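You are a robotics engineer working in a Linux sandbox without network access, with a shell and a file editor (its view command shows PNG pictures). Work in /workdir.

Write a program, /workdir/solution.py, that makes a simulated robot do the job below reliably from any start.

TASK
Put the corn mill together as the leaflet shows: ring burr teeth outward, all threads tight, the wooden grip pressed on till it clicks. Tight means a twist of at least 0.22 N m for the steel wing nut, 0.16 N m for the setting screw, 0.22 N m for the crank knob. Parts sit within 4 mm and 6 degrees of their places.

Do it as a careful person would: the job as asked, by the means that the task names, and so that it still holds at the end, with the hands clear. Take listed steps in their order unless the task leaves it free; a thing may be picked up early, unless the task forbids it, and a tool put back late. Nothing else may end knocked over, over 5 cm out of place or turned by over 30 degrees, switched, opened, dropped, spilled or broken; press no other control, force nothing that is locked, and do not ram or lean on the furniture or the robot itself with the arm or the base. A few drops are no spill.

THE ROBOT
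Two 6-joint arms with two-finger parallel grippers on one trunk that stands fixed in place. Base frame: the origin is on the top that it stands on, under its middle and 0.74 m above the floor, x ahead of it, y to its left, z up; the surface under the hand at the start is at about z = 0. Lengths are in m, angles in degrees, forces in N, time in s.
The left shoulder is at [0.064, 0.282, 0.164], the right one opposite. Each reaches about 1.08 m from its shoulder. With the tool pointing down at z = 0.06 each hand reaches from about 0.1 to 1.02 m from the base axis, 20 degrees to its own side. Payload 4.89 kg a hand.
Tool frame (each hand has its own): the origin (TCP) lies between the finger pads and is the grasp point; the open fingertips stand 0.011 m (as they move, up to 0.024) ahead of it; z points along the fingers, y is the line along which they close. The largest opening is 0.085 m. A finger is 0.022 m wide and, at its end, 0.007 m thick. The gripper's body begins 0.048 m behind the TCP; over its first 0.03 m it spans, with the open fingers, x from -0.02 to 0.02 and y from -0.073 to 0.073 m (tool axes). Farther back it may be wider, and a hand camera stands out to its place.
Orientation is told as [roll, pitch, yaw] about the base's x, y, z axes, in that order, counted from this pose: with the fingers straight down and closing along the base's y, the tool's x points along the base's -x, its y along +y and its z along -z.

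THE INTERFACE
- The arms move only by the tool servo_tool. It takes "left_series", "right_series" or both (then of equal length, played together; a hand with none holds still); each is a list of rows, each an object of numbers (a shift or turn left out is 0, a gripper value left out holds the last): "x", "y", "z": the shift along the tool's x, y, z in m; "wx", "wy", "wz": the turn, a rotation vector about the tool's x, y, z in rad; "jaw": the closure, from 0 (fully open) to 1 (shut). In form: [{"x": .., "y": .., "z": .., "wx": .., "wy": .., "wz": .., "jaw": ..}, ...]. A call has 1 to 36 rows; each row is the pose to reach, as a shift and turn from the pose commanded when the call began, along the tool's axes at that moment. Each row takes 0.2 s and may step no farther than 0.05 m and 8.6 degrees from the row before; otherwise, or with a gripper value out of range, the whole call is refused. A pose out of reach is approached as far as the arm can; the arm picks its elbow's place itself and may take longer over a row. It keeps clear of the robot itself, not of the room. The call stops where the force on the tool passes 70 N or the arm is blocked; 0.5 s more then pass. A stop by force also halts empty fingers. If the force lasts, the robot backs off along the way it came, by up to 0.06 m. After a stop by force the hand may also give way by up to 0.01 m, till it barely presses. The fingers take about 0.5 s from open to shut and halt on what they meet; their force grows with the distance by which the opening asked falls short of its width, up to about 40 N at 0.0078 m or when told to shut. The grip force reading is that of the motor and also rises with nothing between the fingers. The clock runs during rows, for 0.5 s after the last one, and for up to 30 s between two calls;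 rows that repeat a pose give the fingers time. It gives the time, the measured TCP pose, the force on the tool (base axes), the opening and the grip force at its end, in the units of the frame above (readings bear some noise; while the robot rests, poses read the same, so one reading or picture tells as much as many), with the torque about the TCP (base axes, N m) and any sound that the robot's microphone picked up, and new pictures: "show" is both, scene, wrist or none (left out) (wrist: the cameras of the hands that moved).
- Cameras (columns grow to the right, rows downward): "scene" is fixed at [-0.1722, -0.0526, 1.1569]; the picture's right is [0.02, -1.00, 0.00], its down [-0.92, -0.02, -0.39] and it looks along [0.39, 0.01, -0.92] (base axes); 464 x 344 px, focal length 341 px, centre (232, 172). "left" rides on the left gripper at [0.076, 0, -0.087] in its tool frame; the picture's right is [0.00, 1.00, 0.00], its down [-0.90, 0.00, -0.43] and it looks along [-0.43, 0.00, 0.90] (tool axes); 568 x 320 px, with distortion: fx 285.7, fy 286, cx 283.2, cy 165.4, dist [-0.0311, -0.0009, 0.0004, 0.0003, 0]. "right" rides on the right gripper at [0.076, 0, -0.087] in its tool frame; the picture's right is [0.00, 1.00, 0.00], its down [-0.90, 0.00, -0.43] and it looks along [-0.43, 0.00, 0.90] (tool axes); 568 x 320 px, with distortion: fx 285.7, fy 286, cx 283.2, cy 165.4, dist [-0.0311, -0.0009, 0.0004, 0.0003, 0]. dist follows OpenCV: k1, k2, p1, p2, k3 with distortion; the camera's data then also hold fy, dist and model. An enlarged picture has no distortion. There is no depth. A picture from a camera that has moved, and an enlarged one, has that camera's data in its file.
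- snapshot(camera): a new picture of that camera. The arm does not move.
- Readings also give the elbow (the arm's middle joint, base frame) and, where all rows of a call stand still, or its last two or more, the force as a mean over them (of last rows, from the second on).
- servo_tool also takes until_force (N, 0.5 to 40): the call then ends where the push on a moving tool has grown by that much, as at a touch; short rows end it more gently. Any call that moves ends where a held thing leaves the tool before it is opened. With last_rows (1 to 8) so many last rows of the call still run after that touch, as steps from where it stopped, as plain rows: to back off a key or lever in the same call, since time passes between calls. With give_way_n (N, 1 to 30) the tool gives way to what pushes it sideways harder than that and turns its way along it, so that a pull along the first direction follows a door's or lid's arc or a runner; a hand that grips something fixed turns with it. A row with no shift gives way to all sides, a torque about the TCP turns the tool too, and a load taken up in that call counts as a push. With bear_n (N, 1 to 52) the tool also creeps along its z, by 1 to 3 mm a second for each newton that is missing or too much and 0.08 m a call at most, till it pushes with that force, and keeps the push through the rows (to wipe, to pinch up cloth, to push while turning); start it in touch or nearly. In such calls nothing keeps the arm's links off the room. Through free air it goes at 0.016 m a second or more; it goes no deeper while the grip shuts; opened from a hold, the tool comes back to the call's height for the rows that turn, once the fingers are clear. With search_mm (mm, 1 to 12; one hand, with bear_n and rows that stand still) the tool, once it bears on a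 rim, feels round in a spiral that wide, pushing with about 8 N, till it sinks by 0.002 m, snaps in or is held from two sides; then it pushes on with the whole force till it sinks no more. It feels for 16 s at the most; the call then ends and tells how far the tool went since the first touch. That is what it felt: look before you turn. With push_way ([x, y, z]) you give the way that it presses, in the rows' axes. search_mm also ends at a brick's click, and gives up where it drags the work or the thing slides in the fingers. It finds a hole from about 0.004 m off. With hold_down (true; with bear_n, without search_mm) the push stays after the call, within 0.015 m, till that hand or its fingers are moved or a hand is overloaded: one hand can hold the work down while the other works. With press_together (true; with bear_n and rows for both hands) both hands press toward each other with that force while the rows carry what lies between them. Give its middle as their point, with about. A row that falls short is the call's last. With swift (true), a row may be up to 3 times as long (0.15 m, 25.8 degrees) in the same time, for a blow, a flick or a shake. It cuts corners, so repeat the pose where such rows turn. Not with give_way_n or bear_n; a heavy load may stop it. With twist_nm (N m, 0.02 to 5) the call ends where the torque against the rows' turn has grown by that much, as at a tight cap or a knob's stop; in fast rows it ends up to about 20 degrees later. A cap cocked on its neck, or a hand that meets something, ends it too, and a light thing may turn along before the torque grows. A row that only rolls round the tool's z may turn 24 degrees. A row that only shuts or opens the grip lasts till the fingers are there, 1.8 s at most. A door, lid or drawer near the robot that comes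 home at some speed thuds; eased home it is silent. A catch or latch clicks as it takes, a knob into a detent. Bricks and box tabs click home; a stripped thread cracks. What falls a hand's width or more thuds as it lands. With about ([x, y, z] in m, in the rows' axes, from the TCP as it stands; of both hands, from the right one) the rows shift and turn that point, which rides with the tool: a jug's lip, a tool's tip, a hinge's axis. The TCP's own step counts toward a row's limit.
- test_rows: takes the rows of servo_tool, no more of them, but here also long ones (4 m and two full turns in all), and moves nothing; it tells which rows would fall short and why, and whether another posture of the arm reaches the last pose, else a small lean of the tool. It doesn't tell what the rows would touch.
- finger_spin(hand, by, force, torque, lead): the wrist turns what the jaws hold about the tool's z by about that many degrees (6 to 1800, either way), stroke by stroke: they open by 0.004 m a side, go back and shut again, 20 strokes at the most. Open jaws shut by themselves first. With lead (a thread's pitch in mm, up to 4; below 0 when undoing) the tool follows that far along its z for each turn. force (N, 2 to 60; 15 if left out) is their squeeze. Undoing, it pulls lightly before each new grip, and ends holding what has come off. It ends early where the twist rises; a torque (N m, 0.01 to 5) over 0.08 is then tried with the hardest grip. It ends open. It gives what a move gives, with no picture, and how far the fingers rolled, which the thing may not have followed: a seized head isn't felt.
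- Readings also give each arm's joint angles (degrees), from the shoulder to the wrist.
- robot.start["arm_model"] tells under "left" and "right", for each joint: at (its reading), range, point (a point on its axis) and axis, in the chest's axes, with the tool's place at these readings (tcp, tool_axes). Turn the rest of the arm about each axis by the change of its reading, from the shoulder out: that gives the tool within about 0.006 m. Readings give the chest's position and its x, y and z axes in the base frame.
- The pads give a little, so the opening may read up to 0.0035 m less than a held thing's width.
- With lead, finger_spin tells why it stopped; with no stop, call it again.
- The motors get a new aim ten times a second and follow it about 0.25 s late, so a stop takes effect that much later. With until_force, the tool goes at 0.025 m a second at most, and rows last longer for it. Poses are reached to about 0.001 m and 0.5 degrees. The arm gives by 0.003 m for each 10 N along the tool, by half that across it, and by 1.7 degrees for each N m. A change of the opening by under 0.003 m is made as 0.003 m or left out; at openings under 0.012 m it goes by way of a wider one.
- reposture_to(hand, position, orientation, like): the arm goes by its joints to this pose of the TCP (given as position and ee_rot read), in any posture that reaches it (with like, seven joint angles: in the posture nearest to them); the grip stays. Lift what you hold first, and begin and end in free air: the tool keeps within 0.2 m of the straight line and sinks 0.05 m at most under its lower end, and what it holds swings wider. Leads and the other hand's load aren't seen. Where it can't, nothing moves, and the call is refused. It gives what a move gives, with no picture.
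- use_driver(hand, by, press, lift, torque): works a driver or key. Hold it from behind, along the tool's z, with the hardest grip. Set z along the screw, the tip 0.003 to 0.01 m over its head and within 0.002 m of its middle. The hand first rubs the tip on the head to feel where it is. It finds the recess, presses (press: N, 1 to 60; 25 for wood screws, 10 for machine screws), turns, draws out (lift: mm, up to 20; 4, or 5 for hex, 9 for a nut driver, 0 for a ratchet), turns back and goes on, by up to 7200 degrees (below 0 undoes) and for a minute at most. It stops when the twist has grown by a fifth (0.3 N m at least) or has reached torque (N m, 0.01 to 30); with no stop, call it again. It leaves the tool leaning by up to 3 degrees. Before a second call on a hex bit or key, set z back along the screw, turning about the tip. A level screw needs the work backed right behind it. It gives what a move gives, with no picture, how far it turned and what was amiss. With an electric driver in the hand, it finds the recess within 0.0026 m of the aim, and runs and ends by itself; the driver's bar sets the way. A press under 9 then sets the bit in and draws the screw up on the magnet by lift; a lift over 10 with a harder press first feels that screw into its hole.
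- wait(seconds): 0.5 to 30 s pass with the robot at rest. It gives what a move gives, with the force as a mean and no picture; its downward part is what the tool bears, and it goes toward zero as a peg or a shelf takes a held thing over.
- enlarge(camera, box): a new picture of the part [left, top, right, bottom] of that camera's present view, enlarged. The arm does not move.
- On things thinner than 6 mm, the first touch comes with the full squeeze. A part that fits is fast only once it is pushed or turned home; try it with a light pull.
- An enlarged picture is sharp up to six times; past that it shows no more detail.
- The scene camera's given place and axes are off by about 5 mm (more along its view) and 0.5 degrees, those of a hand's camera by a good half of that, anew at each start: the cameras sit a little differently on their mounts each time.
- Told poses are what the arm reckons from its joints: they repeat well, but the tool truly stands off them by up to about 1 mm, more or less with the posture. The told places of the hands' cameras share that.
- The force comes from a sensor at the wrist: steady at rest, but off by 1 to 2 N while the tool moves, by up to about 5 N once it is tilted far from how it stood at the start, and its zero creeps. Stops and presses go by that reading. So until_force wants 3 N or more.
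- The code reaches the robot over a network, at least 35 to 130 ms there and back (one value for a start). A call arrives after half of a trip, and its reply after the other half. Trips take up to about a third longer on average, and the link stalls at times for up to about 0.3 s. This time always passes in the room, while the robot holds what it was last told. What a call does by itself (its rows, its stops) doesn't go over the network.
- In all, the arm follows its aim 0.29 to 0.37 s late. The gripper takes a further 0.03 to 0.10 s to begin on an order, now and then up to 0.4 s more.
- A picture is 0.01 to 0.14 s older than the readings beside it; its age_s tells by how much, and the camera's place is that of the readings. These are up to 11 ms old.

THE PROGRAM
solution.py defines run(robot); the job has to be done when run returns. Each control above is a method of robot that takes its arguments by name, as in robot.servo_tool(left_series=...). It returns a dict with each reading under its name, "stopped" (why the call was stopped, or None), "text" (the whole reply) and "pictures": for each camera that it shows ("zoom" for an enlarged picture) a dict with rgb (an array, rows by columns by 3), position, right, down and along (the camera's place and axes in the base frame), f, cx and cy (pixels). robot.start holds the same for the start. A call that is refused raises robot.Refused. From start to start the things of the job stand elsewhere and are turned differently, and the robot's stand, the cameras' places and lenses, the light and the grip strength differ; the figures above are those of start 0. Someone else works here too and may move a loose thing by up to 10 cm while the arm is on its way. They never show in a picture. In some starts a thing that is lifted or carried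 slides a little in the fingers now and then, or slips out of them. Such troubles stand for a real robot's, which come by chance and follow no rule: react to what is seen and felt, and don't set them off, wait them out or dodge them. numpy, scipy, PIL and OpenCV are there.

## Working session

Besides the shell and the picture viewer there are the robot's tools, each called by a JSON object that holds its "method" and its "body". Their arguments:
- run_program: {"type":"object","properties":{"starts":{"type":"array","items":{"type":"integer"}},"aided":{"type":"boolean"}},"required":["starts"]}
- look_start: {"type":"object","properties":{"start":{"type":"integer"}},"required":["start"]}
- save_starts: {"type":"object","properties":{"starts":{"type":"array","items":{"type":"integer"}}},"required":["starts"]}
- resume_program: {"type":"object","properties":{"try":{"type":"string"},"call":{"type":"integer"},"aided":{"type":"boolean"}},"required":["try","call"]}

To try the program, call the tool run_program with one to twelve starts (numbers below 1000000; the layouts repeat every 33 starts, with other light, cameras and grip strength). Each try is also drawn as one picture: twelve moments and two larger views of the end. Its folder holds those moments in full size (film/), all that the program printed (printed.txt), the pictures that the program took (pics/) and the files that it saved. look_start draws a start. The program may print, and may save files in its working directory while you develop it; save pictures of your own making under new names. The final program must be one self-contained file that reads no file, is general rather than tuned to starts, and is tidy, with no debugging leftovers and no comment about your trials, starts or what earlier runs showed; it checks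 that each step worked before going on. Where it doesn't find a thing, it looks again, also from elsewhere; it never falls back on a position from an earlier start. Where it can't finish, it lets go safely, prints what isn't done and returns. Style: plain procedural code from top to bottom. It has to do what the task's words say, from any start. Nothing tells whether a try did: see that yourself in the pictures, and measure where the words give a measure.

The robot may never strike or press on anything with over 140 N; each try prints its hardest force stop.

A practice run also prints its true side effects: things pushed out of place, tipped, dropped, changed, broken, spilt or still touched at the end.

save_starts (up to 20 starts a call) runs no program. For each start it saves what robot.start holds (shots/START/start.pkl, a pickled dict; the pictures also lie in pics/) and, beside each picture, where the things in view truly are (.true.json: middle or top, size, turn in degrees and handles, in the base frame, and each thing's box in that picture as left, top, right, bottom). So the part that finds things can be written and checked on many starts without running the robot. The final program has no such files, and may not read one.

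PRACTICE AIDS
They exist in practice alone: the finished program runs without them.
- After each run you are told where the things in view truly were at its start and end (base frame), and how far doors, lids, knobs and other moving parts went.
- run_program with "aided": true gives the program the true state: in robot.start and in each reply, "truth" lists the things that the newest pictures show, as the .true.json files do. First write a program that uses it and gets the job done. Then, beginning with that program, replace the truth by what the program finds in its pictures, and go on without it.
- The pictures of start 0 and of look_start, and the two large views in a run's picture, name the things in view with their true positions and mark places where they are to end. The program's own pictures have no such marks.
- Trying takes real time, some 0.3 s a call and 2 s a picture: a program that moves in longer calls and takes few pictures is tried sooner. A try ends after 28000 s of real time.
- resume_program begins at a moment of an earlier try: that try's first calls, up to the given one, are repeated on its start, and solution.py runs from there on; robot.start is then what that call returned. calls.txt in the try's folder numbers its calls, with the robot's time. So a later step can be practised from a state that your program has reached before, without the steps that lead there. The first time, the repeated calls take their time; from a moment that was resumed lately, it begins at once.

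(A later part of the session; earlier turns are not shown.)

```bash
cd /workdir; cat dev/s0_head.py dev/s3_arm.py
```

```text
"""Puts the corn mill together: the right arm works at the burr end, the left at the crank end.

Poses are 4 x 4 matrices in the base frame (metres); shapes are given in millimetres.
Things are found by fitting the edges of their shapes to the hand cameras' pictures.
"""
import warnings
from contextlib import suppress
from functools import lru_cache
from itertools import product, takewhile

import cv2
import numpy as np
from scipy.spatial.transform import Rotation

MM = 0.001
X, Y, Z = np.eye(3)
HANDS = ("left", "right")


class Trouble(Exception):
    """A step did not work."""


# ---------------------------------------------------------------- poses

def shift(x=0.0, y=0.0, z=0.0):
    pose = np.eye(4)
    pose[:3, 3] = x, y, z
    return pose


def turn(axis, degrees):
    pose = np.eye(4)
    pose[:3, :3] = Rotation.from_rotvec(np.radians(degrees) * np.asarray(axis)).as_matrix()
    return pose


def frame(origin, z_axis, x_hint):
    z_axis = unit(z_axis)
    y_axis = unit(np.cross(z_axis, x_hint))
    pose = shift(*origin)
    pose[:3, :3] = np.column_stack([np.cross(y_axis, z_axis), y_axis, z_axis])
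    return pose


def from_steps(six):
    pose = shift(*six[:3])
    pose[:3, :3] = Rotation.from_rotvec(six[3:]).as_matrix()
    return pose


def to_steps(pose):
    return np.r_[pose[:3, 3], Rotation.from_matrix(pose[:3, :3]).as_rotvec()]


def inverse(pose):
    return np.linalg.inv(pose)


def apply(pose, points):
    return np.asarray(points) @ pose[:3, :3].T + pose[:3, 3]


def length(vectors):
    return np.linalg.norm(vectors, axis=-1)


def unit(vectors):
    vectors = np.asarray(vectors, float)
    return vectors / np.maximum(length(vectors), 1e-12)[..., None]


def gap(a, b):
    """Distance (m) and angle (degrees) between two poses."""
    steps = to_steps(inverse(a) @ b)
    return length(steps[:3]), np.degrees(length(steps[3:]))


def wrap(degrees, period=360):
    return (degrees + period / 2) % period - period / 2


def heading(vector):
    return np.degrees(np.arctan2(vector[1], vector[0]))


# ---------------------------------------------------------------- the arms and the room they need

# robot, its newest readings, the cameras' mount errors, the poses of the things (things),
# what each hand holds with its pose in the tool's frame (held) and the parts on the mill (fitted)
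state = {}

UPPER_ARM, FOREARM, WRIST_SIDE, WRIST_LINK, HAND_LENGTH = 0.425, 0.3922, 0.134, 0.0997, 0.242
JOINTS_LOW = np.array([-120, -80, 0, 15, -60, -150, -170])
JOINTS_HIGH = np.array([140, 90, 0, 155, 230, 150, 170])
WIDE_OPEN = 85 * MM
WALL = 0.505  # how far behind the mill's axis the wall stands
MAST = np.array([(0, 0, 0.05, 0.055), (0.045, 0, 0.085, 0.035), (-0.08, 0, 0.085, 0.04),
                 *[(-0.3 * up, -0.06 * up, 0.1 + up, 0.035) for up in np.arange(0.04, 0.7, 0.05)]])


def side_of(hand):
    return 1 if hand == "right" else -1


def other(hand):
    return "left" if hand == "right" else "right"


def arm_base(hand):
    return np.array([0.06, -0.42 * side_of(hand), 0.164])


def reading(hand, name):
    return np.array(state["readings"][f"{hand}_{name}"], float)


def joints(hand):
    return reading(hand, "joint angles")


def opening_of(hand):
    return float(reading(hand, "grip_width"))


def tool_pose(hand):
    pose = shift(*reading(hand, "position"))
    pose[:3, :3] = Rotation.from_euler("xyz", reading(hand, "ee_rot"), degrees=True).as_matrix()
    return pose @ turn(Y, 180)


def arm_frames(hand, angles):
    """For rows of joint angles: the tool's poses, and balls (x, y, z, radius) that cover the arm."""
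    pan, lift, _, elbow, pitch, bend, roll = np.radians(np.atleast_2d(angles)).T[..., None]
    side = side_of(hand)
    ahead, aside = np.cos(pan) * X + side * np.sin(pan) * Y, side * np.cos(pan) * Y - np.sin(pan) * X
    slopes = (lift, lift + elbow, lift + elbow - pitch + np.pi / 2, lift + elbow - pitch + np.pi)
    upper, fore, link, down = [ahead * np.sin(slope) + Z * np.cos(slope) for slope in slopes]
    base = arm_base(hand) + 0 * ahead
    middle = base + UPPER_ARM * upper
    wrist = middle + FOREARM * fore
    centre = wrist + WRIST_SIDE * aside + WRIST_LINK * link
    along = np.cos(bend) * aside + np.sin(bend) * down
    across = -np.cos(roll) * link - side * np.sin(roll) * np.cross(along, link)
    tool = np.tile(np.eye(4), (len(pan), 1, 1))
    tool[:, :3] = np.stack([across, np.cross(along, across), along, centre + HAND_LENGTH * along], -1)
    balls = [(base - 0.12 * Z, 0.078), (base, 0.066), (base + 0.08 * aside, 0.062),
             (base + 0.15 * aside, 0.062),
             *[(base + 0.138 * aside + far * upper, 0.052) for far in np.arange(0.08, 0.4, 0.068)],
             *[(middle + far * aside, 0.062) for far in (0.15, 0.075, 0)],
             *[(middle + far * fore, 0.044) for far in np.arange(0.08, 0.36, 0.062)],
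             *[(wrist + far * aside, 0.046) for far in (-0.015, 0.06)],
             *[(centre - far * link, 0.046) for far in (0.12, 0.065)],
             *[(centre + far * along, 0.044) for far in (-0.02, 0.03, 0.08)]]
    return tool, np.stack([np.column_stack([at, np.full(len(at), size)]) for at, size in balls], 1)


@lru_cache(maxsize=64)
def hand_balls(opening):
    """Balls that cover the gripper and its camera, in the tool's frame."""
    inner, tip = opening / MM / 2, fingertip(opening) / MM
    balls = [(0, 0, -130, 49), (0, 0, -106, 43), (79, 0, -99, 32), (50, 0, -128, 26)]
    for y in (-1, 1):
        balls += [(0, y * 18, -70, 24), (0, y * (inner + 13), tip - 54, 23), (0, y * 44, -78, 24)]
        balls += [(x * (11 - size), y * (inner + size), tip - back, size) for x in (-1, 0, 1)
                  for back, size in ((3.6, 3.6), (10, 4), (18, 6), (29, 10))]
        balls += [(x, y * (inner + out), tip, 0) for x in (-11, 11) for out in (0, 7)]
    return np.array(balls) * MM


def postures(hand, pose):
    """The joint angles, within their ranges, that put the tool at pose."""
    side, along = side_of(hand), pose[:3, 2]
    centre = pose[:3, 3] - HAND_LENGTH * along - arm_base(hand)
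    if length(centre[:2]) < WRIST_SIDE + 0.02:
        return []
    pan = np.arctan2(side * centre[1], centre[0]) - np.arcsin(WRIST_SIDE / length(centre[:2]))
    ahead, aside = np.cos(pan) * X + side * np.sin(pan) * Y, side * np.cos(pan) * Y - np.sin(pan) * X
    found = []
    for flip in (1, -1):
        slope = np.arctan2(flip * along @ ahead, flip * along[2]) - np.pi / 2
        link = ahead * np.sin(slope) + Z * np.cos(slope)
        wrist = centre - WRIST_LINK * link
        out, up = wrist @ ahead, wrist[2]
        cosine = (out ** 2 + up ** 2 - UPPER_ARM ** 2 - FOREARM ** 2) / (2 * UPPER_ARM * FOREARM)
        elbow = np.arccos(np.clip(cosine, -1, 1))
        lift = np.arctan2(out, up) - np.arctan2(FOREARM * np.sin(elbow), UPPER_ARM + FOREARM * cosine)
        roll = side * np.arctan2(pose[:3, 0] @ np.cross(link, along), -pose[:3, 0] @ link)
        angles = np.degrees([pan, lift, 0, elbow, lift + elbow - slope + np.pi / 2,
                             flip * np.arccos(np.clip(along @ aside, -1, 1)), roll])
        angles[4] = wrap(angles[4] - 90) + 90
        if (angles >= JOINTS_LOW).all() and (angles <= JOINTS_HIGH).all():
            found.append(angles)
    return found


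def ball_gaps(these, those):
    apart = length(these[..., :, None, :3] - those[..., None, :, :3])
    return (apart - these[..., :, None, 3] - those[..., None, :, 3]).min((-1, -2))


@lru_cache(maxsize=None)
def outline_of(name, spacing=8 * MM):
    return edge_points([{**solid, "rims": (1, 1)} for solid in shape_of(name)], X, spacing)[0]


SIZES = {kind: length(outline_of(kind)).max() for kind in SHAPES}


def room_around(balls, ignore=()):
    """For rows of balls, the least distance to the things that are not to be ignored."""
    room = np.full(balls.shape[:-1], 0.06)
    for name, pose in state["things"].items():
        near = length(balls[..., :3] - pose[:3, 3]) - balls[..., 3] < SIZES[kind_of(name)] + 0.06
        if name not in ignore and near.any():
            shape = shape_of(name) + [tube(0, 100, 20.5)] * (name == "auger")
            room[near] = np.minimum(room[near], distance_to(balls[near][:, :3], shape, pose)
                                    - balls[near][:, 3])
    return room.min(-1)


def placed_balls(tools, balls):
    centres = np.einsum("nij,kj->nki", tools[:, :3, :3], balls[:, :3]) + tools[:, None, :3, 3]
    return np.dstack([centres, np.tile(balls[:, 3], (len(tools), 1))])


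def all_balls(hand, angles, opening):
    tools, arm = arm_frames(hand, angles)
    return np.vstack([arm[0], placed_balls(tools, hand_balls(opening))[0]])


def load_balls(load):
    if load is None:
        return np.zeros((0, 4))
    points = apply(load[1], outline_of(load[0]))
    return np.column_stack([points, np.zeros(len(points))])


def clearances(hand, angles, opening, load=None, ignore=(), floor=0.0, far=None):
    """For rows of joint angles, how far the arm with its load keeps off the robot, the table and the things.

    far is the posture in which the other arm is reckoned with, if not as it stands.
    """
    tools, arm = arm_frames(hand, angles)
    end = placed_balls(tools, np.vstack([hand_balls(opening), load_balls(load)]))
    moving = np.concatenate([arm[:, 2:], end], 1)
    wrist_on = moving[:, 16:]
    body = [ball_gaps(wrist_on, arm[:, :12]), ball_gaps(end, arm[:, 12:17]), ball_gaps(moving, MAST)]
    if other(hand) not in ignore:
        far_tool, far_arm = arm_frames(other(hand), joints(other(hand)) if far is None else far)
        far_end = placed_balls(far_tool, np.vstack([hand_balls(opening_of(other(hand))),
                                                    load_balls(state["held"][other(hand)])[::4]]))
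        body.append(ball_gaps(moving, np.vstack([far_arm[0], far_end[0]])) - 0.02)
    if "mill" in state["things"]:
        body.append((apply(inverse(state["things"]["mill"]), moving[..., :3])[..., 1] - moving[..., 3]).min(1) + WALL)
    # the links up to the wrist have no force sensor, so they keep farther from the things
    moving[:, :17, 3] += 0.028
    return np.array([np.min(body, 0) - 0.015, (moving[..., 2] - moving[..., 3]).min(1) - floor,
                     room_around(moving[:, 2:], ignore), 10 * room_around(moving[:, :2], ignore)])


def clearance(*arguments, **options):
    return clearances(*arguments, **options).min(0)


def between(start, goal, step=3.0):
    return np.linspace(start, goal, int(np.abs(goal - start).max() / step) + 2)


def shortened(hand, corners, is_clear):
    """A route with its corners moved or left out, so that the tool goes a short way and carries its load low."""
    def cost(corners):
        angles = np.vstack([between(a, b, 10) for a, b in zip(corners, corners[1:])])
        places = arm_frames(hand, angles)[0][:, :3, 3]
        heights = places[1:, 2] if state["held"][hand] else 0.1
        return (np.sum(heights * length(np.diff(places, axis=0)) + 1e-4 * length(np.diff(angles, axis=0)))
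                + 0.004 * len(corners))

    dice, least = np.random.default_rng(0), cost(corners)
    for _ in range(600 if state["held"][hand] else 60):
        first = dice.integers(len(corners) - 1)
        last = min(first + dice.integers(1, 4), len(corners) - 1)
        via = dice.dirichlet(np.full(last - first + 1, 0.5)) @ corners[first:last + 1]
        via = (via + dice.uniform() * dice.normal(0, [10, 10, 0, 10, 15, 15, 15])).clip(JOINTS_LOW, JOINTS_HIGH)
        piece = [corners[first], *[via] * (dice.uniform() < 0.9), corners[last]]
        changed = corners[:first] + piece + corners[last + 1:]
        if cost(changed) < 0.98 * least and all(map(is_clear, piece, piece[1:])):
            corners, least = changed, cost(changed)
    return corners


def route(hand, goal):
    """Joint angles that lead clear of everything to goal, by a margin that grows away from the two ends."""
    start, opening, load = joints(hand), opening_of(hand), state["held"][hand]
    at_ends, caution = clearances(hand, [start, goal], opening, load)[:, None], 1.0

    def is_roomy(steps):
        from_ends = np.abs(steps[:, None] - [start, goal])[..., :6].max(-1)
        margins = (at_ends - 0.2 * np.abs(at_ends) + (caution * from_ends - 2) * MM).min(-1)
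        return (clearances(hand, steps, opening, load) > margins.clip(max=0.012 + 0.018 * caution)).all()

    def is_clear(a, b):
        steps = between(a, b, 2)
        wrists = arm_frames(hand, steps)[0] @ [0, 0, -HAND_LENGTH, 1]
        pans = np.radians(steps[:, 0])
        out = ((wrists[:, :2] - arm_base(hand)[:2])
               * np.column_stack([np.cos(pans), side_of(hand) * np.sin(pans)])).sum(1)
        return out.min() > 0.06 and is_roomy(steps[::7]) and is_roomy(steps)

    if is_clear(start, goal):
        return [start, goal]
    dice = np.random.default_rng(0)
    trees = ([[start]], [[goal]])
    for attempt in range(1200):
        spread = min(1.0, 0.15 + attempt / 80)
        via = start + (goal - start) * dice.uniform(size=7 if attempt % 2 else 1)
        if attempt > 100 and attempt % 3:
            smaller = min(trees, key=len)
            via, spread = smaller[dice.integers(len(smaller))][-1], 0.4
        caution = (1.0, 0.4, 0.0)[attempt // 400]
        via = via + spread * dice.normal([0, -15, 0, -25, 0, 0, 0], [30, 20, 0, 25, 30, 25, 25])
        via = via.clip(JOINTS_LOW, JOINTS_HIGH)
        if not is_roomy(via[None]):
            continue
        reached = []
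        for tree in trees:
            nearest = sorted(tree[1:], key=lambda path: length(path[-1] - via))[:2]
            path = next((path for path in [tree[0], *nearest] if is_clear(path[-1], via)), None)
            if path:
                tree.append(path + [via])
                reached.append(path)
        if len(reached) == 2:
            log('route', attempt) if attempt > 100 else 0
            return shortened(hand, reached[0] + [via] + reached[1][::-1], is_clear)
    raise Trouble(f"the {hand} arm finds no clear way")


# ---------------------------------------------------------------- moving

def load_pose(hand):
    return tool_pose(hand) @ state["held"][hand][1]


def forget(name, pose):
    state["last seen"][name] = pose
    state["things"].pop(name, None)
    state["fitted"].discard(name)


def call(control, **arguments):
    """Calls one of the robot's controls, and checks that the hands still have their loads."""
    try:
        reply = getattr(state["robot"], control)(**arguments)
    except state["robot"].Refused as refusal:
        raise Trouble(str(refusal)) from None
    state["readings"].update(reply)
    state["clicked"] |= any(f"heard: {sound}" in reply["text"] for sound in ("click", "snap"))
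    for hand, load in state["held"].items():
        if load and (opening_of(hand) < 1.5 * MM or "left the tool" in reply["text"]):
            forget(load[0], load_pose(hand))
            state["held"][hand] = None
            state["aims"][hand] = tool_pose(hand)
            raise Trouble(f"the {load[0]} has slipped out of the fingers")
    return reply


def aim(hand):
    """The pose that the tool was last told to take."""
    return state["aims"][hand]


def servo(hand, poses, openings=(), **options):
    """One call with a row for each pose; openings (m) go with the first rows."""
    rows = [dict(zip(("x", "y", "z", "wx", "wy", "wz"), to_steps(inverse(aim(hand)) @ pose).tolist()))
            for pose in poses]
    for row, opening in zip(rows, openings):
        row["jaw"] = float(np.clip(1 - opening / WIDE_OPEN, 0, 1))
    reply = call("servo_tool", **{hand + "_series": rows}, **options)
    reply["short"] = bool(reply["stopped"]) or "out of reach" in reply["text"]
    state["aims"][hand] = tool_pose(hand) if reply["short"] or "bear_n" in options else poses[-1]
    return reply


def swing(hand, angles):
    """Moves the arm a short way by its joints, as it must where its wrist is nearly straight."""
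    pose = arm_frames(hand, angles)[0][0]
    turns = Rotation.from_matrix((pose @ turn(Y, 180))[:3, :3]).as_euler("xyz", degrees=True)
    reply = call("reposture_to", hand=hand, position=pose[:3, 3].tolist(), orientation=turns.tolist(),
                 like=angles.tolist())
    reply["short"] = bool(reply["stopped"])
    state["aims"][hand] = tool_pose(hand) if reply["short"] else pose
    return reply


def hanging_posture(hand, pose):
    """The posture for a level tool in which the hand hangs under the forearm."""
    return min(postures(hand, pose), key=lambda angles: abs(angles[1] + angles[3] - angles[4] - 90))


def turned_about(pose, point, axis, degrees):
    return shift(*point) @ turn(axis, degrees) @ shift(*-point) @ pose


def levelled(pose, pivot):
    return turned_about(pose, pivot, unit(np.cross(Z, pose[:3, 2])), np.degrees(np.arcsin(pose[2, 2])))


def with_wrist_bent(hand, pose, pivot, bend):
    """The level pose, swung round pivot till the wrist is bent by bend (degrees)."""
    return turned_about(pose, pivot, Z, side_of(hand) * (bend - hanging_posture(hand, pose)[5]))


def set_jaws(hand, opening):
    servo(hand, [aim(hand)] * 3, [opening])


def follow(hand, poses, **options):
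    """Plays poses as rows, in as few calls as can be, till one falls short."""
    batch = []
    for index, pose in enumerate(poses):
        batch.append(pose)
        if index == len(poses) - 1 or len(batch) == 35 or gap(aim(hand), pose)[1] > 150:
            reply = servo(hand, batch + [pose], **options)
            batch = []
            if reply["short"]:
                break
    return reply


def blend(start, goal, share):
    return start @ from_steps(share * to_steps(inverse(start) @ goal))


def probe(hand, goal, force, speed=0.024):
    """Moves the tool along a straight line till it meets force (N); tells how far from goal it ends."""
    for _ in range(3):
        far, angle = gap(aim(hand), goal)
        shares = np.linspace(0, 1, int(max(far / (0.2 * speed), angle / 4)) + 2)[1:]
        reply = follow(hand, [blend(aim(hand), goal, share) for share in shares], until_force=force)
        if reply["stopped"] or not reply["short"] or abs(joints(hand)[5]) > 3:
            break
        pivot = aim(hand)[:3, 3]
        bend = np.sign(hanging_posture(hand, levelled(goal, goal[:3, 3]))[5])
        swing(hand, hanging_posture(hand, with_wrist_bent(hand, levelled(aim(hand), pivot), pivot, bend)))
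    return gap(aim(hand), goal)[0]


def glide(hand, goal, force=10):
    """Moves the tool along a straight line that is meant to be free."""
    if probe(hand, goal, force) > 2 * MM:
        raise Trouble(f"the {hand} hand has met something")


def settle(hand, goal, way=None):
    """Moves the tool to goal, and to and fro there to average out the arm's error."""
    way = goal[:3, 2] if way is None else way
    for count, back in enumerate((2 * MM, 0, 2 * MM, 0)):
        glide(hand, shift(*(-back * way)) @ goal)
        state["aims"][hand] = blend(aim(hand), tool_pose(hand), 1 / (count + 1.3))


def sweep(hand, angles):
    """Leads the tool along the path of these closely spaced joint angles, easing in and out."""
    pace = 0.7 if state["held"][hand] else 1.0
    tools = arm_frames(hand, angles)[0]
    turns = Rotation.from_matrix(tools[1:, :3, :3] @ tools[:-1, :3, :3].transpose(0, 2, 1))
    effort = np.max([length(np.diff(tools[:, :3, 3], axis=0)) / (0.042 * pace),
                     np.degrees(turns.magnitude()) / 7.5, np.abs(np.diff(angles, axis=0)).max(1) / 10], 0)
    progress = np.r_[0, np.cumsum(effort)]
    weights = np.r_[0.3, 0.7, np.ones(max(0, int(progress[-1]) - 1)), 0.7, 0.3]
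    marks = np.cumsum(weights) / weights.sum() * progress[-1]
    steps = np.column_stack([np.interp(marks, progress, column) for column in angles.T])
    return follow(hand, list(arm_frames(hand, steps)[0]))


def stretches(corners):
    """The route in pieces, cut where the wrist comes near its straight position or leaves it."""
    for a, b in zip(corners, corners[1:]):
        angles = between(a, b, 0.5)
        cuts = np.unique(np.r_[0, np.flatnonzero(np.diff(np.abs(angles[:, 5]) < 6)), len(angles) - 1])
        yield from (angles[first:last + 1] for first, last in zip(cuts, cuts[1:]))


def travel(hand, goal):
    """Moves the arm to the joint angles goal along a clear route."""
    for _ in range(3):
        if np.abs(joints(hand) - goal).max() < 0.6:
            return
        for angles in stretches(route(hand, goal)):
            reply = swing(hand, angles[-1]) if abs(angles[:, 5].mean()) < 6 else sweep(hand, angles)
            if reply["stopped"]:
                raise Trouble(reply["stopped"])
            if reply["short"]:
                break
        else:
            return
    raise Trouble(f"the {hand} arm falls short of its goal")


def effort_to(hand, angles):
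    """How far the joints have to turn; a wrist bent backward counts as far."""
    return length((angles - joints(hand)) * [1, 1, 0, 1, 0.6, 0.6, 0.4]) + 250 * (angles[5] < -30)


def has_room(hand, pose, margin):
    """The postures in which the arm has room with its tool at pose."""
    return [angles for angles in postures(hand, pose)
            if clearance(hand, angles, opening_of(hand), state["held"][hand])[0] > margin]


def go_to(hand, *poses, margin=4 * MM, like=None):
    """Moves the tool to the nearest of these poses that has room, in a posture like the one given, if any."""
    poses = [levelled(pose, pose[:3, 3]) if abs(pose[2, 2]) < 0.02 else pose for pose in poses]
    if not any(has_room(hand, pose, margin) for pose in poses) and opening_of(other(hand)) > 0.08:
        park(other(hand))
    options = [angles for pose in poses for angles in has_room(hand, pose, margin)]
    if not options:
        raise Trouble(f"the {hand} arm has no room where it has to go")
    travel(hand, min(options, key=lambda angles: effort_to(hand, angles) if like is None else length(angles - like)))


def rest_of(hand):
    """The posture that has the arm raised and swung as far outward as its shoulder has room."""
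    rests = np.array([[pan, -20, 0, 85, 65, 90, 0] for pan in np.arange(25, -46, -5.0)])
    free = clearance(hand, rests, WIDE_OPEN, ignore=HANDS) > 0.012
    return rests[max(0, np.argmin(np.r_[free, False]) - 1)]


def park(hand):
    travel(hand, rest_of(hand))


# ---------------------------------------------------------------- looking

CAMERA = frame([0.076, 0, -0.087], [-0.431, 0, 0.902], Y)
SIGHT = unit([-0.29, 0, 0.957])


def picture(hand, target, radius):
    """An enlarged picture of what lies within radius of the point target."""
    local = apply(inverse(tool_pose(hand) @ CAMERA), target)
    lens = state["lenses"][hand]
    size = np.array(lens["rgb"].shape[1::-1])
    half = size * np.clip(lens["f"] * radius / local[2] / size[1], 1 / 12, 1 / 2)
    middle = np.clip(lens["f"] * local[:2] / local[2] + [lens["cx"], lens["cy"]], half, size - half)
    corners = [int(round(value)) for value in np.r_[middle - half, middle + half]]
    shot = call("enlarge", camera=hand, box=corners)["pictures"]["zoom"]
    return {"rgb": shot["rgb"], "told": frame(shot["position"], shot["along"], shot["right"]),
            "f": shot["f"], "centre": np.array([shot["cx"], shot["cy"]]) - 0.5,
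            "mount": state["mounts"][hand], "maps": {},
            "robot": np.vstack([MAST, *[arm_frames(each, joints(each))[1][0] for each in HANDS]]),
            "fingers": [(finger_shape(opening_of(each)), tool_pose(each)) for each in HANDS]}


def sighting_pose(eye, target, up):
    """The tool's pose that has its camera at eye, looking at target, on the side up of the hand."""
    return frame(eye, np.subtract(target, eye), up) @ inverse(frame(CAMERA[:3, 3], SIGHT, X))


def begin(robot):
    warnings.filterwarnings("ignore")
    state.update(robot=robot, readings=dict(robot.start), lenses=robot.start["pictures"], things={}, fitted=set(),
                 held=dict.fromkeys(HANDS), mounts={hand: {"error": np.eye(4)} for hand in HANDS})
    state.update({"last seen": {}, "failed holds": [], "used pinches": [], "clicked": False})
    state["aims"] = {hand: tool_pose(hand) for hand in HANDS}
```

```bash
cd /workdir; sed -n 1,330p dev/s7_steps.py
```

```text
# ---------------------------------------------------------------- watching the work at the mill

def seating(carrier, pose, clear, mouth, home, slack=3.5):
    """A part's place on its carrier, and four heights (mm) over it.

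    At clear the part is free of the mill, at mouth it meets its carrier, below home it is on.
    Within slack its step is done; the hub burr and the yoke are drawn home later, by the threads.
    """
    return {"carrier": carrier, "pose": pose, "clear": clear * MM, "mouth": mouth * MM, "home": home * MM,
            "slack": slack * MM}


# in the leaflet's order
SEATS = {
    "ring": seating("mill", shift(x=-0.5 * MM), 90, 9.4, 7.5),
    "auger": seating("mill", shift(z=-89.4 * MM), 190, 164.4, 66),
    "hub": seating("auger", shift(z=100 * MM), 90, 21, 9, 9),
    "yoke": seating("mill", shift(z=50.4 * MM), 60, 25.6, 9, 9),
    "nut 1": seating("mill", STUDS[0] @ shift(z=58.2 * MM), 55, 17.8, 9),
    "nut 2": seating("mill", STUDS[1] @ shift(z=58.2 * MM), 55, 17.8, 9),
    "screw": seating("yoke", shift(z=19 * MM), 63, 27.8, 12.2),
    "crank": seating("auger", shift(z=-35.7 * MM) @ turn(X, 180), 65, 30, 4),
    "knob": seating("auger", shift(z=-49 * MM) @ turn(X, 180), 50, 16.6, 11),
    "grip": seating("crank", CRANK_PIN @ shift(z=13.5 * MM), 75, 44.5, 20, 6),
    "hopper": seating("mill", THROAT @ shift(z=34 * MM), 55, 18, 4),
}
# how far a part that is on may have moved: mm along and degrees about its x, y and z
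PLAY = {"ring": [2, 2, 3, 4, 4, 0], "auger": [0.7, 0.7, 0.7, 0.1, 0.1, 5], "hub": [2, 2, 3, 3, 3, 0],
        "yoke": [1, 1, 2, 2, 3, 1], "nut": [1, 1, 3, 2, 2, 15], "screw": [1, 1, 3, 3, 3, 15],
        "crank": [1, 1, 3, 2, 3, 8], "knob": [1, 1, 3, 3, 3, 15], "grip": [2, 3, 4, 2, 2, 0],
        "hopper": [2, 2, 3, 4, 4, 0]}
SOCKET = [box(-9, 9, -9, 9, 0, 0, hollow=True)]


def on_mill(pose):
    return state["things"]["mill"] @ pose


def in_mill(pose):
    return inverse(state["things"]["mill"]) @ pose


def seat_of(name):
    """Where a part belongs, as its carrier stands now, set square to the mill."""
    seat = in_mill(state["things"][SEATS[name]["carrier"]] @ SEATS[name]["pose"])
    return on_mill(frame(seat[:3, 3], np.round(seat[:3, 2]), seat[:3, 0]))


def loads():
    return [(shape_of(state["held"][hand][0]), load_pose(hand)) for hand in HANDS if state["held"][hand]]


def showing(name, pose):
    """The points of a part at pose that lie outside the mill's body."""
    points = apply(pose, outline_of(name, 5 * MM))
    body = [tube(-122.6, 9.4, 26)]
    return spread_out(points[distance_to(points, body, state["things"]["mill"]) > 0], 60)


def watch(hand, points, coming=(), liking=Z):
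    """Puts the hand's camera where it sees points well, clear of the other hand's coming poses."""
    coming = [*coming, aim(other(hand))]
    taken = np.vstack([all_balls(other(hand), min(postures(other(hand), pose), default=joints(other(hand)),
                                                  key=lambda angles: effort_to(other(hand), angles)), 0.06)
                       for pose in coming])
    screens = placed(["mill", "leaflet"]) + [(finger_shape(0.035), coming[0])]
    other_way = unit((coming[0] @ CAMERA)[:3, 3] - points.mean(0))
    options = viewpoints(hand, points, screens, (0.24, 0.3, 0.36), (15, 35, 55, 70))
    options.sort(key=lambda option: -option[0] - option[1] @ liking - length(np.cross(option[1], other_way)))
    if opening_of(hand) < 0.08:
        set_jaws(hand, WIDE_OPEN)
    for _, _, angles in options:
        if (ball_gaps(all_balls(hand, angles, WIDE_OPEN), taken) > 0.04
                and clearance(hand, angles, WIDE_OPEN)[0] > 0.02):
            return travel(hand, angles)
    raise Trouble(f"the {hand} hand has no place to watch from")


def mill_view(hand, target, radius):
    """A picture whose camera's place is set right by the mill that it shows."""
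    view, mill = picture(hand, target, radius), state["things"]["mill"]
    seen, share = fit([view], SHAPES["mill"], mill, [1, 1, 1, 0.1, 0.1, 0.1], placed(state["fitted"]) + loads(), 2.5)
    log('  anchor', hand, mm(inverse(mill) @ seen), round(share, 2))
    if share > 0.4:
        view["told"] = mill @ inverse(seen) @ view["told"]
    return view


def both_views(points):
    target = (points.min(0) + points.max(0)) / 2
    return [mill_view(hand, target, np.clip(length(points - target).max() + 0.02, 0.045, 0.08)) for hand in HANDS]


def see_load(hand, views, enough):
    """Fits what the hand holds to new pictures; unless enough of its edges show, also tries how it may have slid."""
    name, in_hand = state["held"][hand]
    axes = in_hand[:3, :3] ** 2
    play = np.r_[[3, 1.5, 3] @ axes, [3, 8, 3] @ axes]
    play[5] *= PERIOD[kind_of(name)] > 90
    slides = [np.eye(4), shift(z=6 * MM), shift(x=6 * MM), shift(x=-6 * MM), turn(Y, 10), turn(Y, -10)]
    slides += [turn(X, angle) for angle in (6, -6, 12, -12) if name == "hopper"]
    starts = [tool_pose(hand) @ slide @ in_hand for slide in slides]
    pose, share = fit(views, shape_of(name), starts[0], play, others_than(name), 4.0)
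    if share < enough:
        pose, share = best_fit(views, shape_of(name), starts, play, others_than(name), 4.0)
    log('load', name, mm(inverse(in_hand) @ inverse(tool_pose(hand)) @ pose), round(share, 2), 'at', mm(in_mill(pose)))
    if share < 0.4:
        raise Trouble(f"the {name} is not seen in the fingers")
    state["held"][hand] = (name, inverse(tool_pose(hand)) @ pose)


def see_part(name, views, changes=(), play=None):
    """Fits a part on the mill to new pictures, also trying these changes; tells whether it is there."""
    starts = [state["things"][name] @ change for change in (np.eye(4), *changes)]
    pose, share = best_fit(views, shape_of(name), starts, play or PLAY[kind_of(name)], others_than(name) + loads())
    log('see', name, mm(in_mill(pose)), round(share, 2))
    if share > 0.45:
        state["things"][name] = pose
    return share > 0.45


def other_turns(name):
    """The turns about its axis by which a part on the mill may differ from how it was last seen."""
    period, to_plumb = PERIOD[kind_of(name)], heading(in_mill(state["things"][name])[:3, 0])
    angles = {"crank": to_plumb + np.arange(-72, 49, 4), "yoke": ()}.get(name, range(20, period, 20))
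    return [turn(Z, wrap(angle, period)) for angle in angles]


def near_seat(name, pose):
    """How high a part at pose stands over its seat, if it is in line with that."""
    offset = inverse(seat_of(name)) @ pose
    return offset[2, 3] if length(offset[:2, 3]) < 0.015 else np.inf


def sits(name):
    """Whether a part, as it was last seen, is down in its seat and square to it."""
    pose = state["things"][name]
    lean = np.degrees(np.arccos(min(1, pose[:3, 2] @ seat_of(name)[:3, 2])))
    log('sits', name, mm(inverse(seat_of(name)) @ pose), round(lean, 1))
    return near_seat(name, pose) < SEATS[name]["slack"] and lean < 6


# ---------------------------------------------------------------- putting parts on

def posture_for(name, poses, opening=0.05):
    """A posture from which the arm that fits this part passes through poses with room, the mill apart; or None."""
    hand, ignore = hand_for(name), (*HANDS, "mill", name, *state["fitted"])
    for start in sorted(postures(hand, poses[0]), key=lambda angles: effort_to(hand, angles)):
        path = [start]
        for pose in poses[1:]:
            path += [angles for angles in postures(hand, pose) if np.abs(angles - path[-1]).max() < 60]
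        if len(path) == len(poses) and clearance(hand, path, opening, None, ignore).min() > 6 * MM:
            return start


def works_at(name, poses, opening=0.05):
    return posture_for(name, poses, opening) is not None


def heights_for(name):
    return np.linspace(SEATS[name]["clear"], SEATS[name]["home"] - 0.01, 7)


def tool_for(name, in_hand, seat, height):
    """The tool's pose that has a part this high over seat; with a nearly straight wrist it is kept quite level."""
    def exact(height):
        return seat @ shift(z=height) @ inverse(in_hand)

    straight = any(abs(angles[5]) < 15 for each in (0, 0.09) for angles in postures(hand_for(name), exact(each)))
    if abs(exact(0)[2, 2]) < (0.15 if straight else 0.02):
        return levelled(exact(height), apply(seat, height * Z))
    return exact(height)


def best_turn(name, in_hand, heights, first=0.0):
    """The turn about its seat that leaves the arm room for a part held so, with the hand uppermost."""
    liking = Z + 0.02 * X - 0.05 * side_of(hand_for(name)) * Y
    options = []
    for angle in first + np.arange(0, 360, {"auger": 90, "hub": 90, "yoke": 180, "crank": 90}.get(name, 15)):
        seat = seat_of(name) @ turn(Z, angle)
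        tools = [tool_for(name, in_hand, seat, height) for height in heights]
        between_studs, down_or_away = abs(tools[0][2, 1]) > 0.99, seat[2, 0] > seat[0, 0]
        if {"ring": between_studs, "crank": down_or_away}.get(name, True):
            askew = gap(tools[0] @ in_hand, seat)[1]
            options.append((0.01 * askew - apply(tools[0], (0.04, 0, -0.2)) @ liking, angle, tools))
    for _, angle, tools in sorted(options):
        cramped = kind_of(name) in THREADS and room_around(hand_at(tools[-1], 0.04)[None], [name]) < 0
        if not cramped and works_at(name, tools):
            return turn(Z, angle)


def line_up(hand):
    """Brings the load in line with its seat, clear of the mill and turned as it will go on."""
    name, in_hand = state["held"][hand]
    state["turn"] = best_turn(name, in_hand, heights_for(name))
    if state["turn"] is None:
        raise Trouble(f"the arm has no room with the {name} as it is held")
    poses = [over_seat(hand, height) for height in heights_for(name)]
    go_to(hand, poses[0], like=posture_for(name, poses))


def over_seat(hand, height, aside=np.eye(4)):
    """The tool's pose that has its load this high over its seat."""
    name, in_hand = state["held"][hand]
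    return tool_for(name, in_hand, seat_of(name) @ aside @ state["turn"], height)


def height_of(hand):
    return (inverse(seat_of(state["held"][hand][0])) @ load_pose(hand))[2, 3]


def find_socket(hand):
    """Sees how the square socket in the face of the hub burr is turned."""
    pose = load_pose(hand)
    views = [picture(other(hand), pose[:3, 3], 0.03)]
    square, share = best_fit(views, SOCKET, [pose @ turn(Z, angle) for angle in range(0, 90, 15)],
                             [1, 1, 0.1, 0, 0, 10], reach=2.0)
    log('socket', mm(inverse(pose) @ square), round(share, 2))
    if share < 0.45:
        raise Trouble("the socket of the hub burr is not to be seen")
    state["held"][hand] = ("hub", state["held"][hand][1] @ turn(Z, heading((inverse(pose) @ square)[:3, 0])))


def offer(name, hand):
    """Brings the part just before its carrier, and sees exactly how the two stand."""
    carrier, mouth = SEATS[name]["carrier"], SEATS[name]["mouth"]
    line_up(hand)
    points = showing(name, over_seat(hand, mouth) @ state["held"][hand][1])
    watch(other(hand), points, [over_seat(hand, height) for height in (mouth, SEATS[name]["home"] - 0.01)],
          0.5 * Z - (1.5 if name == "hub" else 0.3) * seat_of(name)[:3, 2])
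    see_load(hand, both_views(showing(name, load_pose(hand))), 0.9)
    if name == "hub":
        find_socket(hand)
    if name == "hub" or not works_at(name, [over_seat(hand, height) for height in heights_for(name)]):
        line_up(hand)
    for _ in range(3):
        before = over_seat(hand, mouth + 5 * MM)
        settle(hand, before, -seat_of(name)[:3, 2])
        views = both_views(points)
        if name in ("screw", "crank", "grip") and not see_part(carrier, views):
            raise Trouble(f"the {carrier} is not where it was")
        see_load(hand, views, 0.55)
        if gap(before, over_seat(hand, mouth + 5 * MM))[0] < 1.5 * MM:
            return


def insert(hand, home, deepest=-3 * MM, force=7):
    """Pushes the load down its seat till it stops below home; where it sticks, tries a little aside."""
    spiral = [(0, 0)] + [(ring, 30 * ring + angle) for ring in (1, 2, 3) for angle in range(0, 360, 60)]
    lowest, middle, aside, tried = np.inf, np.eye(4), np.eye(4), 0
    while tried < len(spiral):
        entered = lowest < SEATS[state["held"][hand][0]]["mouth"] - 6 * MM
        probe(hand, over_seat(hand, deepest, aside), force + entered * min(tried, 9), 0.01)
        height = height_of(hand)
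        log('push', mm(inverse(seat_of(state['held'][hand][0])) @ load_pose(hand)), np.round(reading(hand, 'force') @ seat_of(state['held'][hand][0])[:3, :3], 1))
        if height < home:
            return
        if height < lowest - 1.5 * MM:
            lowest, middle, tried = height, aside, 0
        ring, angle = spiral[tried]
        aside, tried = middle @ shift(*apply(turn(Z, angle), ring * 0.7 * MM * X)), tried + 1
        probe(hand, over_seat(hand, height + 2 * MM, aside), 2 * force)
    raise Trouble(f"the {state['held'][hand][0]} does not go on")


def leave(hand, spare=14 * MM, back=0.04):
    """Lets go of the load on the mill and draws the hand back."""
    state["fitted"].add(state["held"][hand][0])
    let_go(hand, spare)
    glide(hand, aim(hand) @ shift(z=-back))


def lower_crank(crank, slack):
    """Swings the left hand round the mill's axis till the crank hangs plumb, as far as the arm has room."""
    def swung(angle):
        return on_mill(turn(Z, angle) @ in_mill(before))

    def has_way(angle):
        return any(np.abs(angles - joints("left"))[:6].max() < 50 and abs(angles[5]) > 6
                   and clearance("left", angles, 0.05, None, (*HANDS, "mill", *state["fitted"]))[0] > 6 * MM
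                   for angles in postures("left", swung(angle)))

    before, off = aim("left"), heading(in_mill(crank)[:3, 0])
    angles = list(takewhile(has_way, np.linspace(0, -off, int(abs(off) / 2) + 2)))
    log('lower', off, angles[-1:])
    if abs(off) > slack and angles:
        follow("left", [swung(angle) for angle in angles], until_force=20)
        for name in {"auger", "hub", "crank"} & set(state["things"]):
            state["things"][name] = aim("left") @ inverse(before) @ state["things"][name]


def fetch(name, hand):
    """Takes a part by a hold that will do to put it on; where there is none, first moves or rights the part."""
    def suits(hold):
        return best_turn(name, inverse(hold["pose"]), heights_for(name)) is not None

    kind = kind_of(name)
    for _ in range(8):
        if name not in state["things"]:
            look_for(name)
        clear_way(name)
        if name not in state["things"]:
            continue
        handiest = next(filter(suits, HOLDS[kind]), None)
        if not handiest:
            raise Trouble(f"the arm has no room to put the {name} on")
        holds = all_round(name, [hold for hold in HOLDS[kind] if hold["cost"] == handiest["cost"]])
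        if kind in THREADS:
            holds += [hold for hold in spare_holds(name) if hold["pose"][2, 2] < 0.49]
        way = way_to_take(name, hand, holds, suits)
        if way and take(name, hand, way):
            return
        if not way and not move_aside(name):
            break
    raise Trouble(f"the {name} can't be picked up")


def put_on(name):
    """Takes a part from the table and sticks it on its carrier."""
    hand, home = hand_for(name), SEATS[name]["home"]
    fetch(name, hand)
    offer(name, hand)
    state["clicked"] = False
    if name == "auger":
        insert(hand, home, home - 4 * MM, 10)
        probe(hand, shift(z=-3 * MM) @ aim(hand), 4)
    else:
        insert(hand, home, force=4 if name == "ring" else 7)
    if name == "crank":
```

```bash
cd /workdir; sed -n 330,640p dev/s7_steps.py
```

```text
    if name == "crank":
        lower_crank(load_pose(hand), 25)
    if name == "grip":
        lower_crank(state["things"]["crank"], 2)
    leave(hand, back=0.08 if name == "auger" else 0.04)


# ---------------------------------------------------------------- bringing parts home

def press_ring():
    """Pushes the ring burr against the flange with a fingertip on either side."""
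    seat = seat_of("ring")
    presses = [seat @ frame((0, 0, 0), hold["pose"][:3, 2], hold["pose"][:3, 0]) @ shift(z=-fingertip(0.065))
               for hold in turned(HOLDS["ring"], [90])]
    go_to("right", *[shift(*0.045 * seat[:3, 2]) @ press for press in presses])
    before = aim("right")
    set_jaws("right", 0.065)
    probe("right", shift(*-0.04 * seat[:3, 2]) @ before, 6, 0.008)
    glide("right", shift(*0.045 * seat[:3, 2]) @ before)
    state["things"]["ring"] = seat


def push_auger():
    """Takes the auger, which lies half in the barrel, by its square and pushes it through the bearing."""
    def square_hold(roll):
        for hold in tilted([grasp(13.6, (0, 0, 102), -Z, X, 18)], SLANTS):
            state["turn"] = best_turn("auger", inverse(hold["pose"]), np.linspace(0.1, 0, 6), roll)
            if state["turn"] is not None:
                return hold, seat_of("auger") @ state["turn"]
        raise Trouble("the arm has no room to push the auger in")

    hold, seat = square_hold(0)
    set_jaws("right", 0.05)
    go_to("right", seat @ shift(z=0.1) @ hold["pose"])
    views = both_views(showing("auger", state["things"]["auger"]))
    if not see_part("auger", views, other_turns("auger"), [3, 2, 3, 3, 5, 12]):
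        raise Trouble("the auger is not in the barrel")
    hold, seat = square_hold(wrap(heading(in_mill(state["things"]["auger"])[:3, 0]), 90))
    goal = seat @ shift(*apply(inverse(seat) @ state["things"]["auger"], 0.11 * Z) - 0.11 * Z)
    set_jaws("right", hold["opening"])
    go_to("right", goal @ shift(z=0.03) @ hold["pose"])
    glide("right", goal @ hold["pose"], 5)
    set_jaws("right", 0)
    forget("auger", state["things"]["auger"])
    state["held"]["right"] = ("auger", inverse(hold["pose"]))
    glide("right", over_seat("right", height_of("right")), 15)
    insert("right", 1.5 * MM, force=12)
    leave("right", 0.03, 0.08)


def press_grip():
    """Pushes on the end of the wooden grip with the shut fingertips till it clicks."""
    seat = frame(seat_of("grip")[:3, 3], seat_of("grip")[:3, 2], Z)
    for yaw in (0, -20, 20):
        presses = [turn(X, yaw) @ frame((0, 0, 0), apply(turn(Y, slope), -Z), X) @ shift(x=-11 * MM, z=-fingertip(0))
                   for slope in (35, 50, 65)]
        starts = [seat @ shift(z=0.105) @ press for press in presses
                  if works_at("grip", [seat @ shift(z=height) @ press for height in (0.105, 0.07)], 0)]
        if starts:
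            break
    set_jaws("left", 0)
    go_to("left", *starts)
    before = aim("left")
    for force, speed in ((25, 0.008), (40, 0.008), (40, 0.016)):
        probe("left", shift(*-0.06 * seat[:3, 2]) @ before, force, speed)
        log('press', mm(inverse(before) @ tool_pose('left')), reading('left', 'force'), state["clicked"])
        if state["clicked"]:
            break
    probe("left", before, 40)
    state["things"]["grip"] = seat
    if not state["clicked"]:
        raise Trouble("the grip has not clicked")


# the twist (N m) that each thread needs, and the hold by which it is turned
THREADS = {"nut": (0.22, grasp(14, (0, 0, 3.5), -Z, X, 34)), "screw": (0.16, grasp(16, (0, 0, 3.7), -Z, X, 38)),
           "knob": (0.22, grasp(32.5, (3.1, 0, 5), -Z, Y, 26))}


def turning_room(name):
    """How the hand turns a part: its axis, how far (degrees) that slants, and the roll at mid stroke.

    The axis slants from the thread's no more than the arm needs for room and to keep its wrist bent.
    """
    hand, seat, hold = hand_for(name), seat_of(name), THREADS[kind_of(name)][1]
    upright = frame(seat[:3, 3], seat[:3, 2], Z) @ turn(Z, -heading(hold["pose"][:3, 0]))
    for slant, way, middle in product((0, 1, 2, 3, 4, 5, 7, 9, 12, 15, 18, 22, 26, 30), (1, -1),
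                                      (0, 25, -25, 50, -50, 68, -68)):
        axis = turned_about(upright, apply(seat, 10 * MM * Z), Z, way * slant) @ shift(z=0.2 * slant * MM)
        rolls = middle + np.linspace(-0.55, 0.55, 9) * PERIOD[kind_of(name)]
        poses = [axis @ turn(Z, -roll) @ hold["pose"] for roll in rolls]
        if (works_at(name, [poses[4] @ shift(z=-0.035), poses[2], *poses], hold["opening"])
                and abs(hanging_posture(hand, poses[4])[5]) > 6.5):
            return axis, slant, middle
    raise Trouble(f"the arm has no room to turn the {name}")


def twist_on(hand, axis):
    """The mean of a few readings of the torque that the hand bears about the axis."""
    twists = []
    while length(reading(hand, "force")) < 30:
        if len(twists) == 3:
            log('    twists', np.round(twists, 2), reading(hand, "force"))
            return np.mean(twists)
        call("wait", seconds=0.5)
        lever = tool_pose(hand)[:3, 3] - axis[:3, 3]
        twists.append((reading(hand, "moment") + np.cross(lever, reading(hand, "force"))) @ axis[:3, 2])
    raise Trouble("the fingers are jammed on the thread")


def turn_tight(name):
    """Turns a part down its thread, stroke by stroke, till the twist is well over what it needs."""
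    hand, period, (twist, hold) = hand_for(name), PERIOD[kind_of(name)], THREADS[kind_of(name)]
    axis, slant, middle = turning_room(name)
    seat, first, last, free = seat_of(name), middle - period / 2, middle + period / 2, 0.4 * slant * MM
    log('turning', name, slant, middle)

    def at(roll, lift=0.0):
        return axis @ shift(z=lift) @ turn(Z, -roll) @ hold["pose"]

    def arc(start, end, lift):
        rows = int(abs(end - start) / (8 if name == "knob" else 15)) + 2
        return [at(roll, lift) for roll in np.linspace(start, end, rows)]

    def stroke(roll):
        """Turns on from roll, in small steps once the twist rises; gives the roll reached and whether that is tight."""
        while roll < last and servo(hand, arc(roll, last, -1.5 * MM), twist_nm=1.5 * twist)["short"]:
            stop = -heading((inverse(axis) @ aim(hand) @ inverse(hold["pose"]))[:3, 0])
            for roll in np.arange(stop + 3, last + 9, 3):
                servo(hand, [at(roll, -MM)])
                felt = twist_on(hand, seat) - unloaded
                log('twist', round(roll), round(felt, 2), opening_of(hand))
                if felt > 1.5 * twist:
                    return roll, True
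                if felt < 0.6 * twist and roll > stop + 8:
                    break
        log('stroke', opening_of(hand), reading(hand, "force"), reading(hand, "moment"))
        return max(roll, last), False

    set_jaws(hand, hold["opening"])
    if name != "knob":
        watch(other(hand), showing(name, axis), [at(middle), at(middle, 0.035), *arc(first, last, 0)])
    go_to(hand, at(middle, 0.035))
    glide(hand, at(middle, free), 6)
    start = middle + wrap(-middle - heading((inverse(axis) @ state["things"][name])[:3, 0]), period)
    servo(hand, arc(middle, start, free) + [at(start)])
    unloaded = twist_on(hand, seat)
    for roll in [start] + [first] * (3600 // period):
        idle, across = reading(hand, "force"), aim(hand)[:3, 1]
        set_jaws(hand, 0)
        if opening_of(hand) < 2 * MM:
            raise Trouble(f"the {name} is not between the fingers")
        # where one finger presses harder than the other, the hand stands off the thread's axis
        uneven = np.clip((reading(hand, "force") - idle) @ across, -10, 10)
        log('uneven', round(uneven, 1), reading(hand, "force") - idle)
        axis = shift(*0.07 * MM * uneven * across) @ axis
        roll, tight = stroke(roll)
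        if tight:
            servo(hand, [aim(hand)] * 2 + arc(roll, middle, free), [hold["opening"]])
            glide(hand, at(middle, 0.035))
            state["things"][name] = frame(seat[:3, 3], seat[:3, 2], (axis @ turn(Z, -roll))[:3, 0])
            return
        servo(hand, [at(roll, free)] * 2 + arc(roll, first, free) + [at(first)], [hold["opening"]])
    raise Trouble(f"the {name} does not get tight")


def tighten_knob():
    """Turns the crank knob tight while the right hand keeps the auger from turning, by the hub burr's boss."""
    hold = grasp(30, (-4, 0, 20.8), apply(turn(Y, -15), -X), Z, 16)
    seat = frame(seat_of("hub")[:3, 3], seat_of("hub")[:3, 2], Z)
    set_jaws("right", hold["opening"])
    go_to("right", *[seat @ each["pose"] @ shift(z=-0.06) for each in either_way([hold])])
    above = aim("right")
    settle("right", above @ shift(z=0.01))
    glide("right", above @ shift(z=0.06), 6)
    set_jaws("right", 0)
    log('boss', opening_of('right'), reading('right', 'force'))
    if abs(opening_of("right") - hold["width"]) > 3 * MM:
        raise Trouble("the hub burr is not between the fingers")
    turn_tight("knob")
    set_jaws("right", hold["opening"])
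    glide("right", above)
    watch("right", showing("crank", state["things"]["crank"]), liking=0.3 * Z + Y)


def bring_home(name):
    if name == "ring":
        press_ring()
    elif name == "auger":
        push_auger()
    elif name == "grip":
        press_grip()
    elif kind_of(name) in THREADS:
        if not is_seen(name):
            raise Trouble(f"the {name} has not stayed on")
        if name == "knob":
            tighten_knob()
        else:
            turn_tight(name)


# ---------------------------------------------------------------- the job

def is_seen(name):
    """Fits a part on the mill to pictures from where the hands are; tells whether it is there."""
    views = both_views(showing(name, state["things"][name]))
    slides, turns = [shift(z=slide * MM) for slide in (-6, 6, 12)], other_turns(name)
    return (see_part(name, views, turns + slides)
            or see_part(name, views, [a @ b for a, b in product(slides, turns)], [3, 3, 3, 8, 8, 15]))


def look_again(name):
    """Brings both cameras to a part on the mill and fits it anew; tells whether it is there."""
    pose = state["things"][name]
    for hand in (hand_for(name), other(hand_for(name))):
        watch(hand, showing(name, pose), liking=0.5 * Z + pose[:3, 2])
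    return is_seen(name)


def is_on(name):
    """Whether a part that was last on its carrier is still there."""
    pose = state["things"].get(name, state["last seen"].get(name))
    if pose is None or near_seat(name, pose) > SEATS[name]["mouth"]:
        return False
    state["things"][name] = pose
    state["fitted"].add(name)
    if not look_again(name):
        forget(name, pose)
    return name in state["fitted"]


def free_hands():
    """After a mishap: leaves on the mill what is on, puts other loads on the table, and draws the hands back."""
    for hand in HANDS:
        state["aims"][hand] = tool_pose(hand)
        if not state["held"][hand]:
            if clearance(hand, joints(hand), opening_of(hand), ignore=HANDS)[0] < 0.01:
                set_jaws(hand, opening_of(hand) + 16 * MM)
                probe(hand, aim(hand) @ shift(z=-0.04), 20)
            continue
        name = state["held"][hand][0]
        height = near_seat(name, load_pose(hand)) if SEATS[name]["carrier"] in ("mill", *state["fitted"]) else np.inf
        if height < SEATS[name]["home"] + 5 * MM * (name == "auger"):
            leave(hand)
            continue
        if height < SEATS[name]["clear"]:
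            probe(hand, shift(*(SEATS[name]["clear"] - height) * seat_of(name)[:3, 2]) @ aim(hand), 25)
        park(other(hand))
        put_aside(hand, best_way_up(name, inverse(state["held"][hand][1]), opening_of(hand))[0])
        forget(name, state["things"][name])


def fit_part(name):
    """Puts a part on, brings it home and sees that it sits; after a mishap, tries again from where things are."""
    troubles = []
    while len(troubles) < 10:
        try:
            if troubles:
                free_hands()
            if name in loose_parts() and troubles[1:] and troubles[-1] == troubles[-2]:
                move_aside(name)
            if not is_on(name):
                if name == "grip" and not look_again("crank"):
                    raise Trouble("the crank is not to be seen")
                put_on(name)
            bring_home(name)
            if not (is_seen(name) and sits(name) or look_again(name) and sits(name)):
                raise Trouble(f"the {name} does not sit in its place")
            log('DONE', name)
            return
        except Trouble as trouble:
            log('TROUBLE', trouble)
            troubles.append(str(trouble))
            print(f"{name}, attempt {len(troubles)}: {trouble}")
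    raise Trouble(f"the {name} could not be fitted")


def run(robot):
    begin(robot)
    to_do = list(SEATS)
    try:
        survey()
        log_things()
        while to_do:
            fit_part(to_do[0])
            to_do.pop(0)
    except Trouble as trouble:
        log('TROUBLE', trouble)
        print(f"Stopped, as {trouble}. Not done: {', '.join(to_do)}.")
    with suppress(Trouble):
        free_hands()
    for hand in HANDS:
        with suppress(Trouble):
            if state["held"][hand]:
                set_down(hand, aim(hand)[2, 3])
            park(hand)
```

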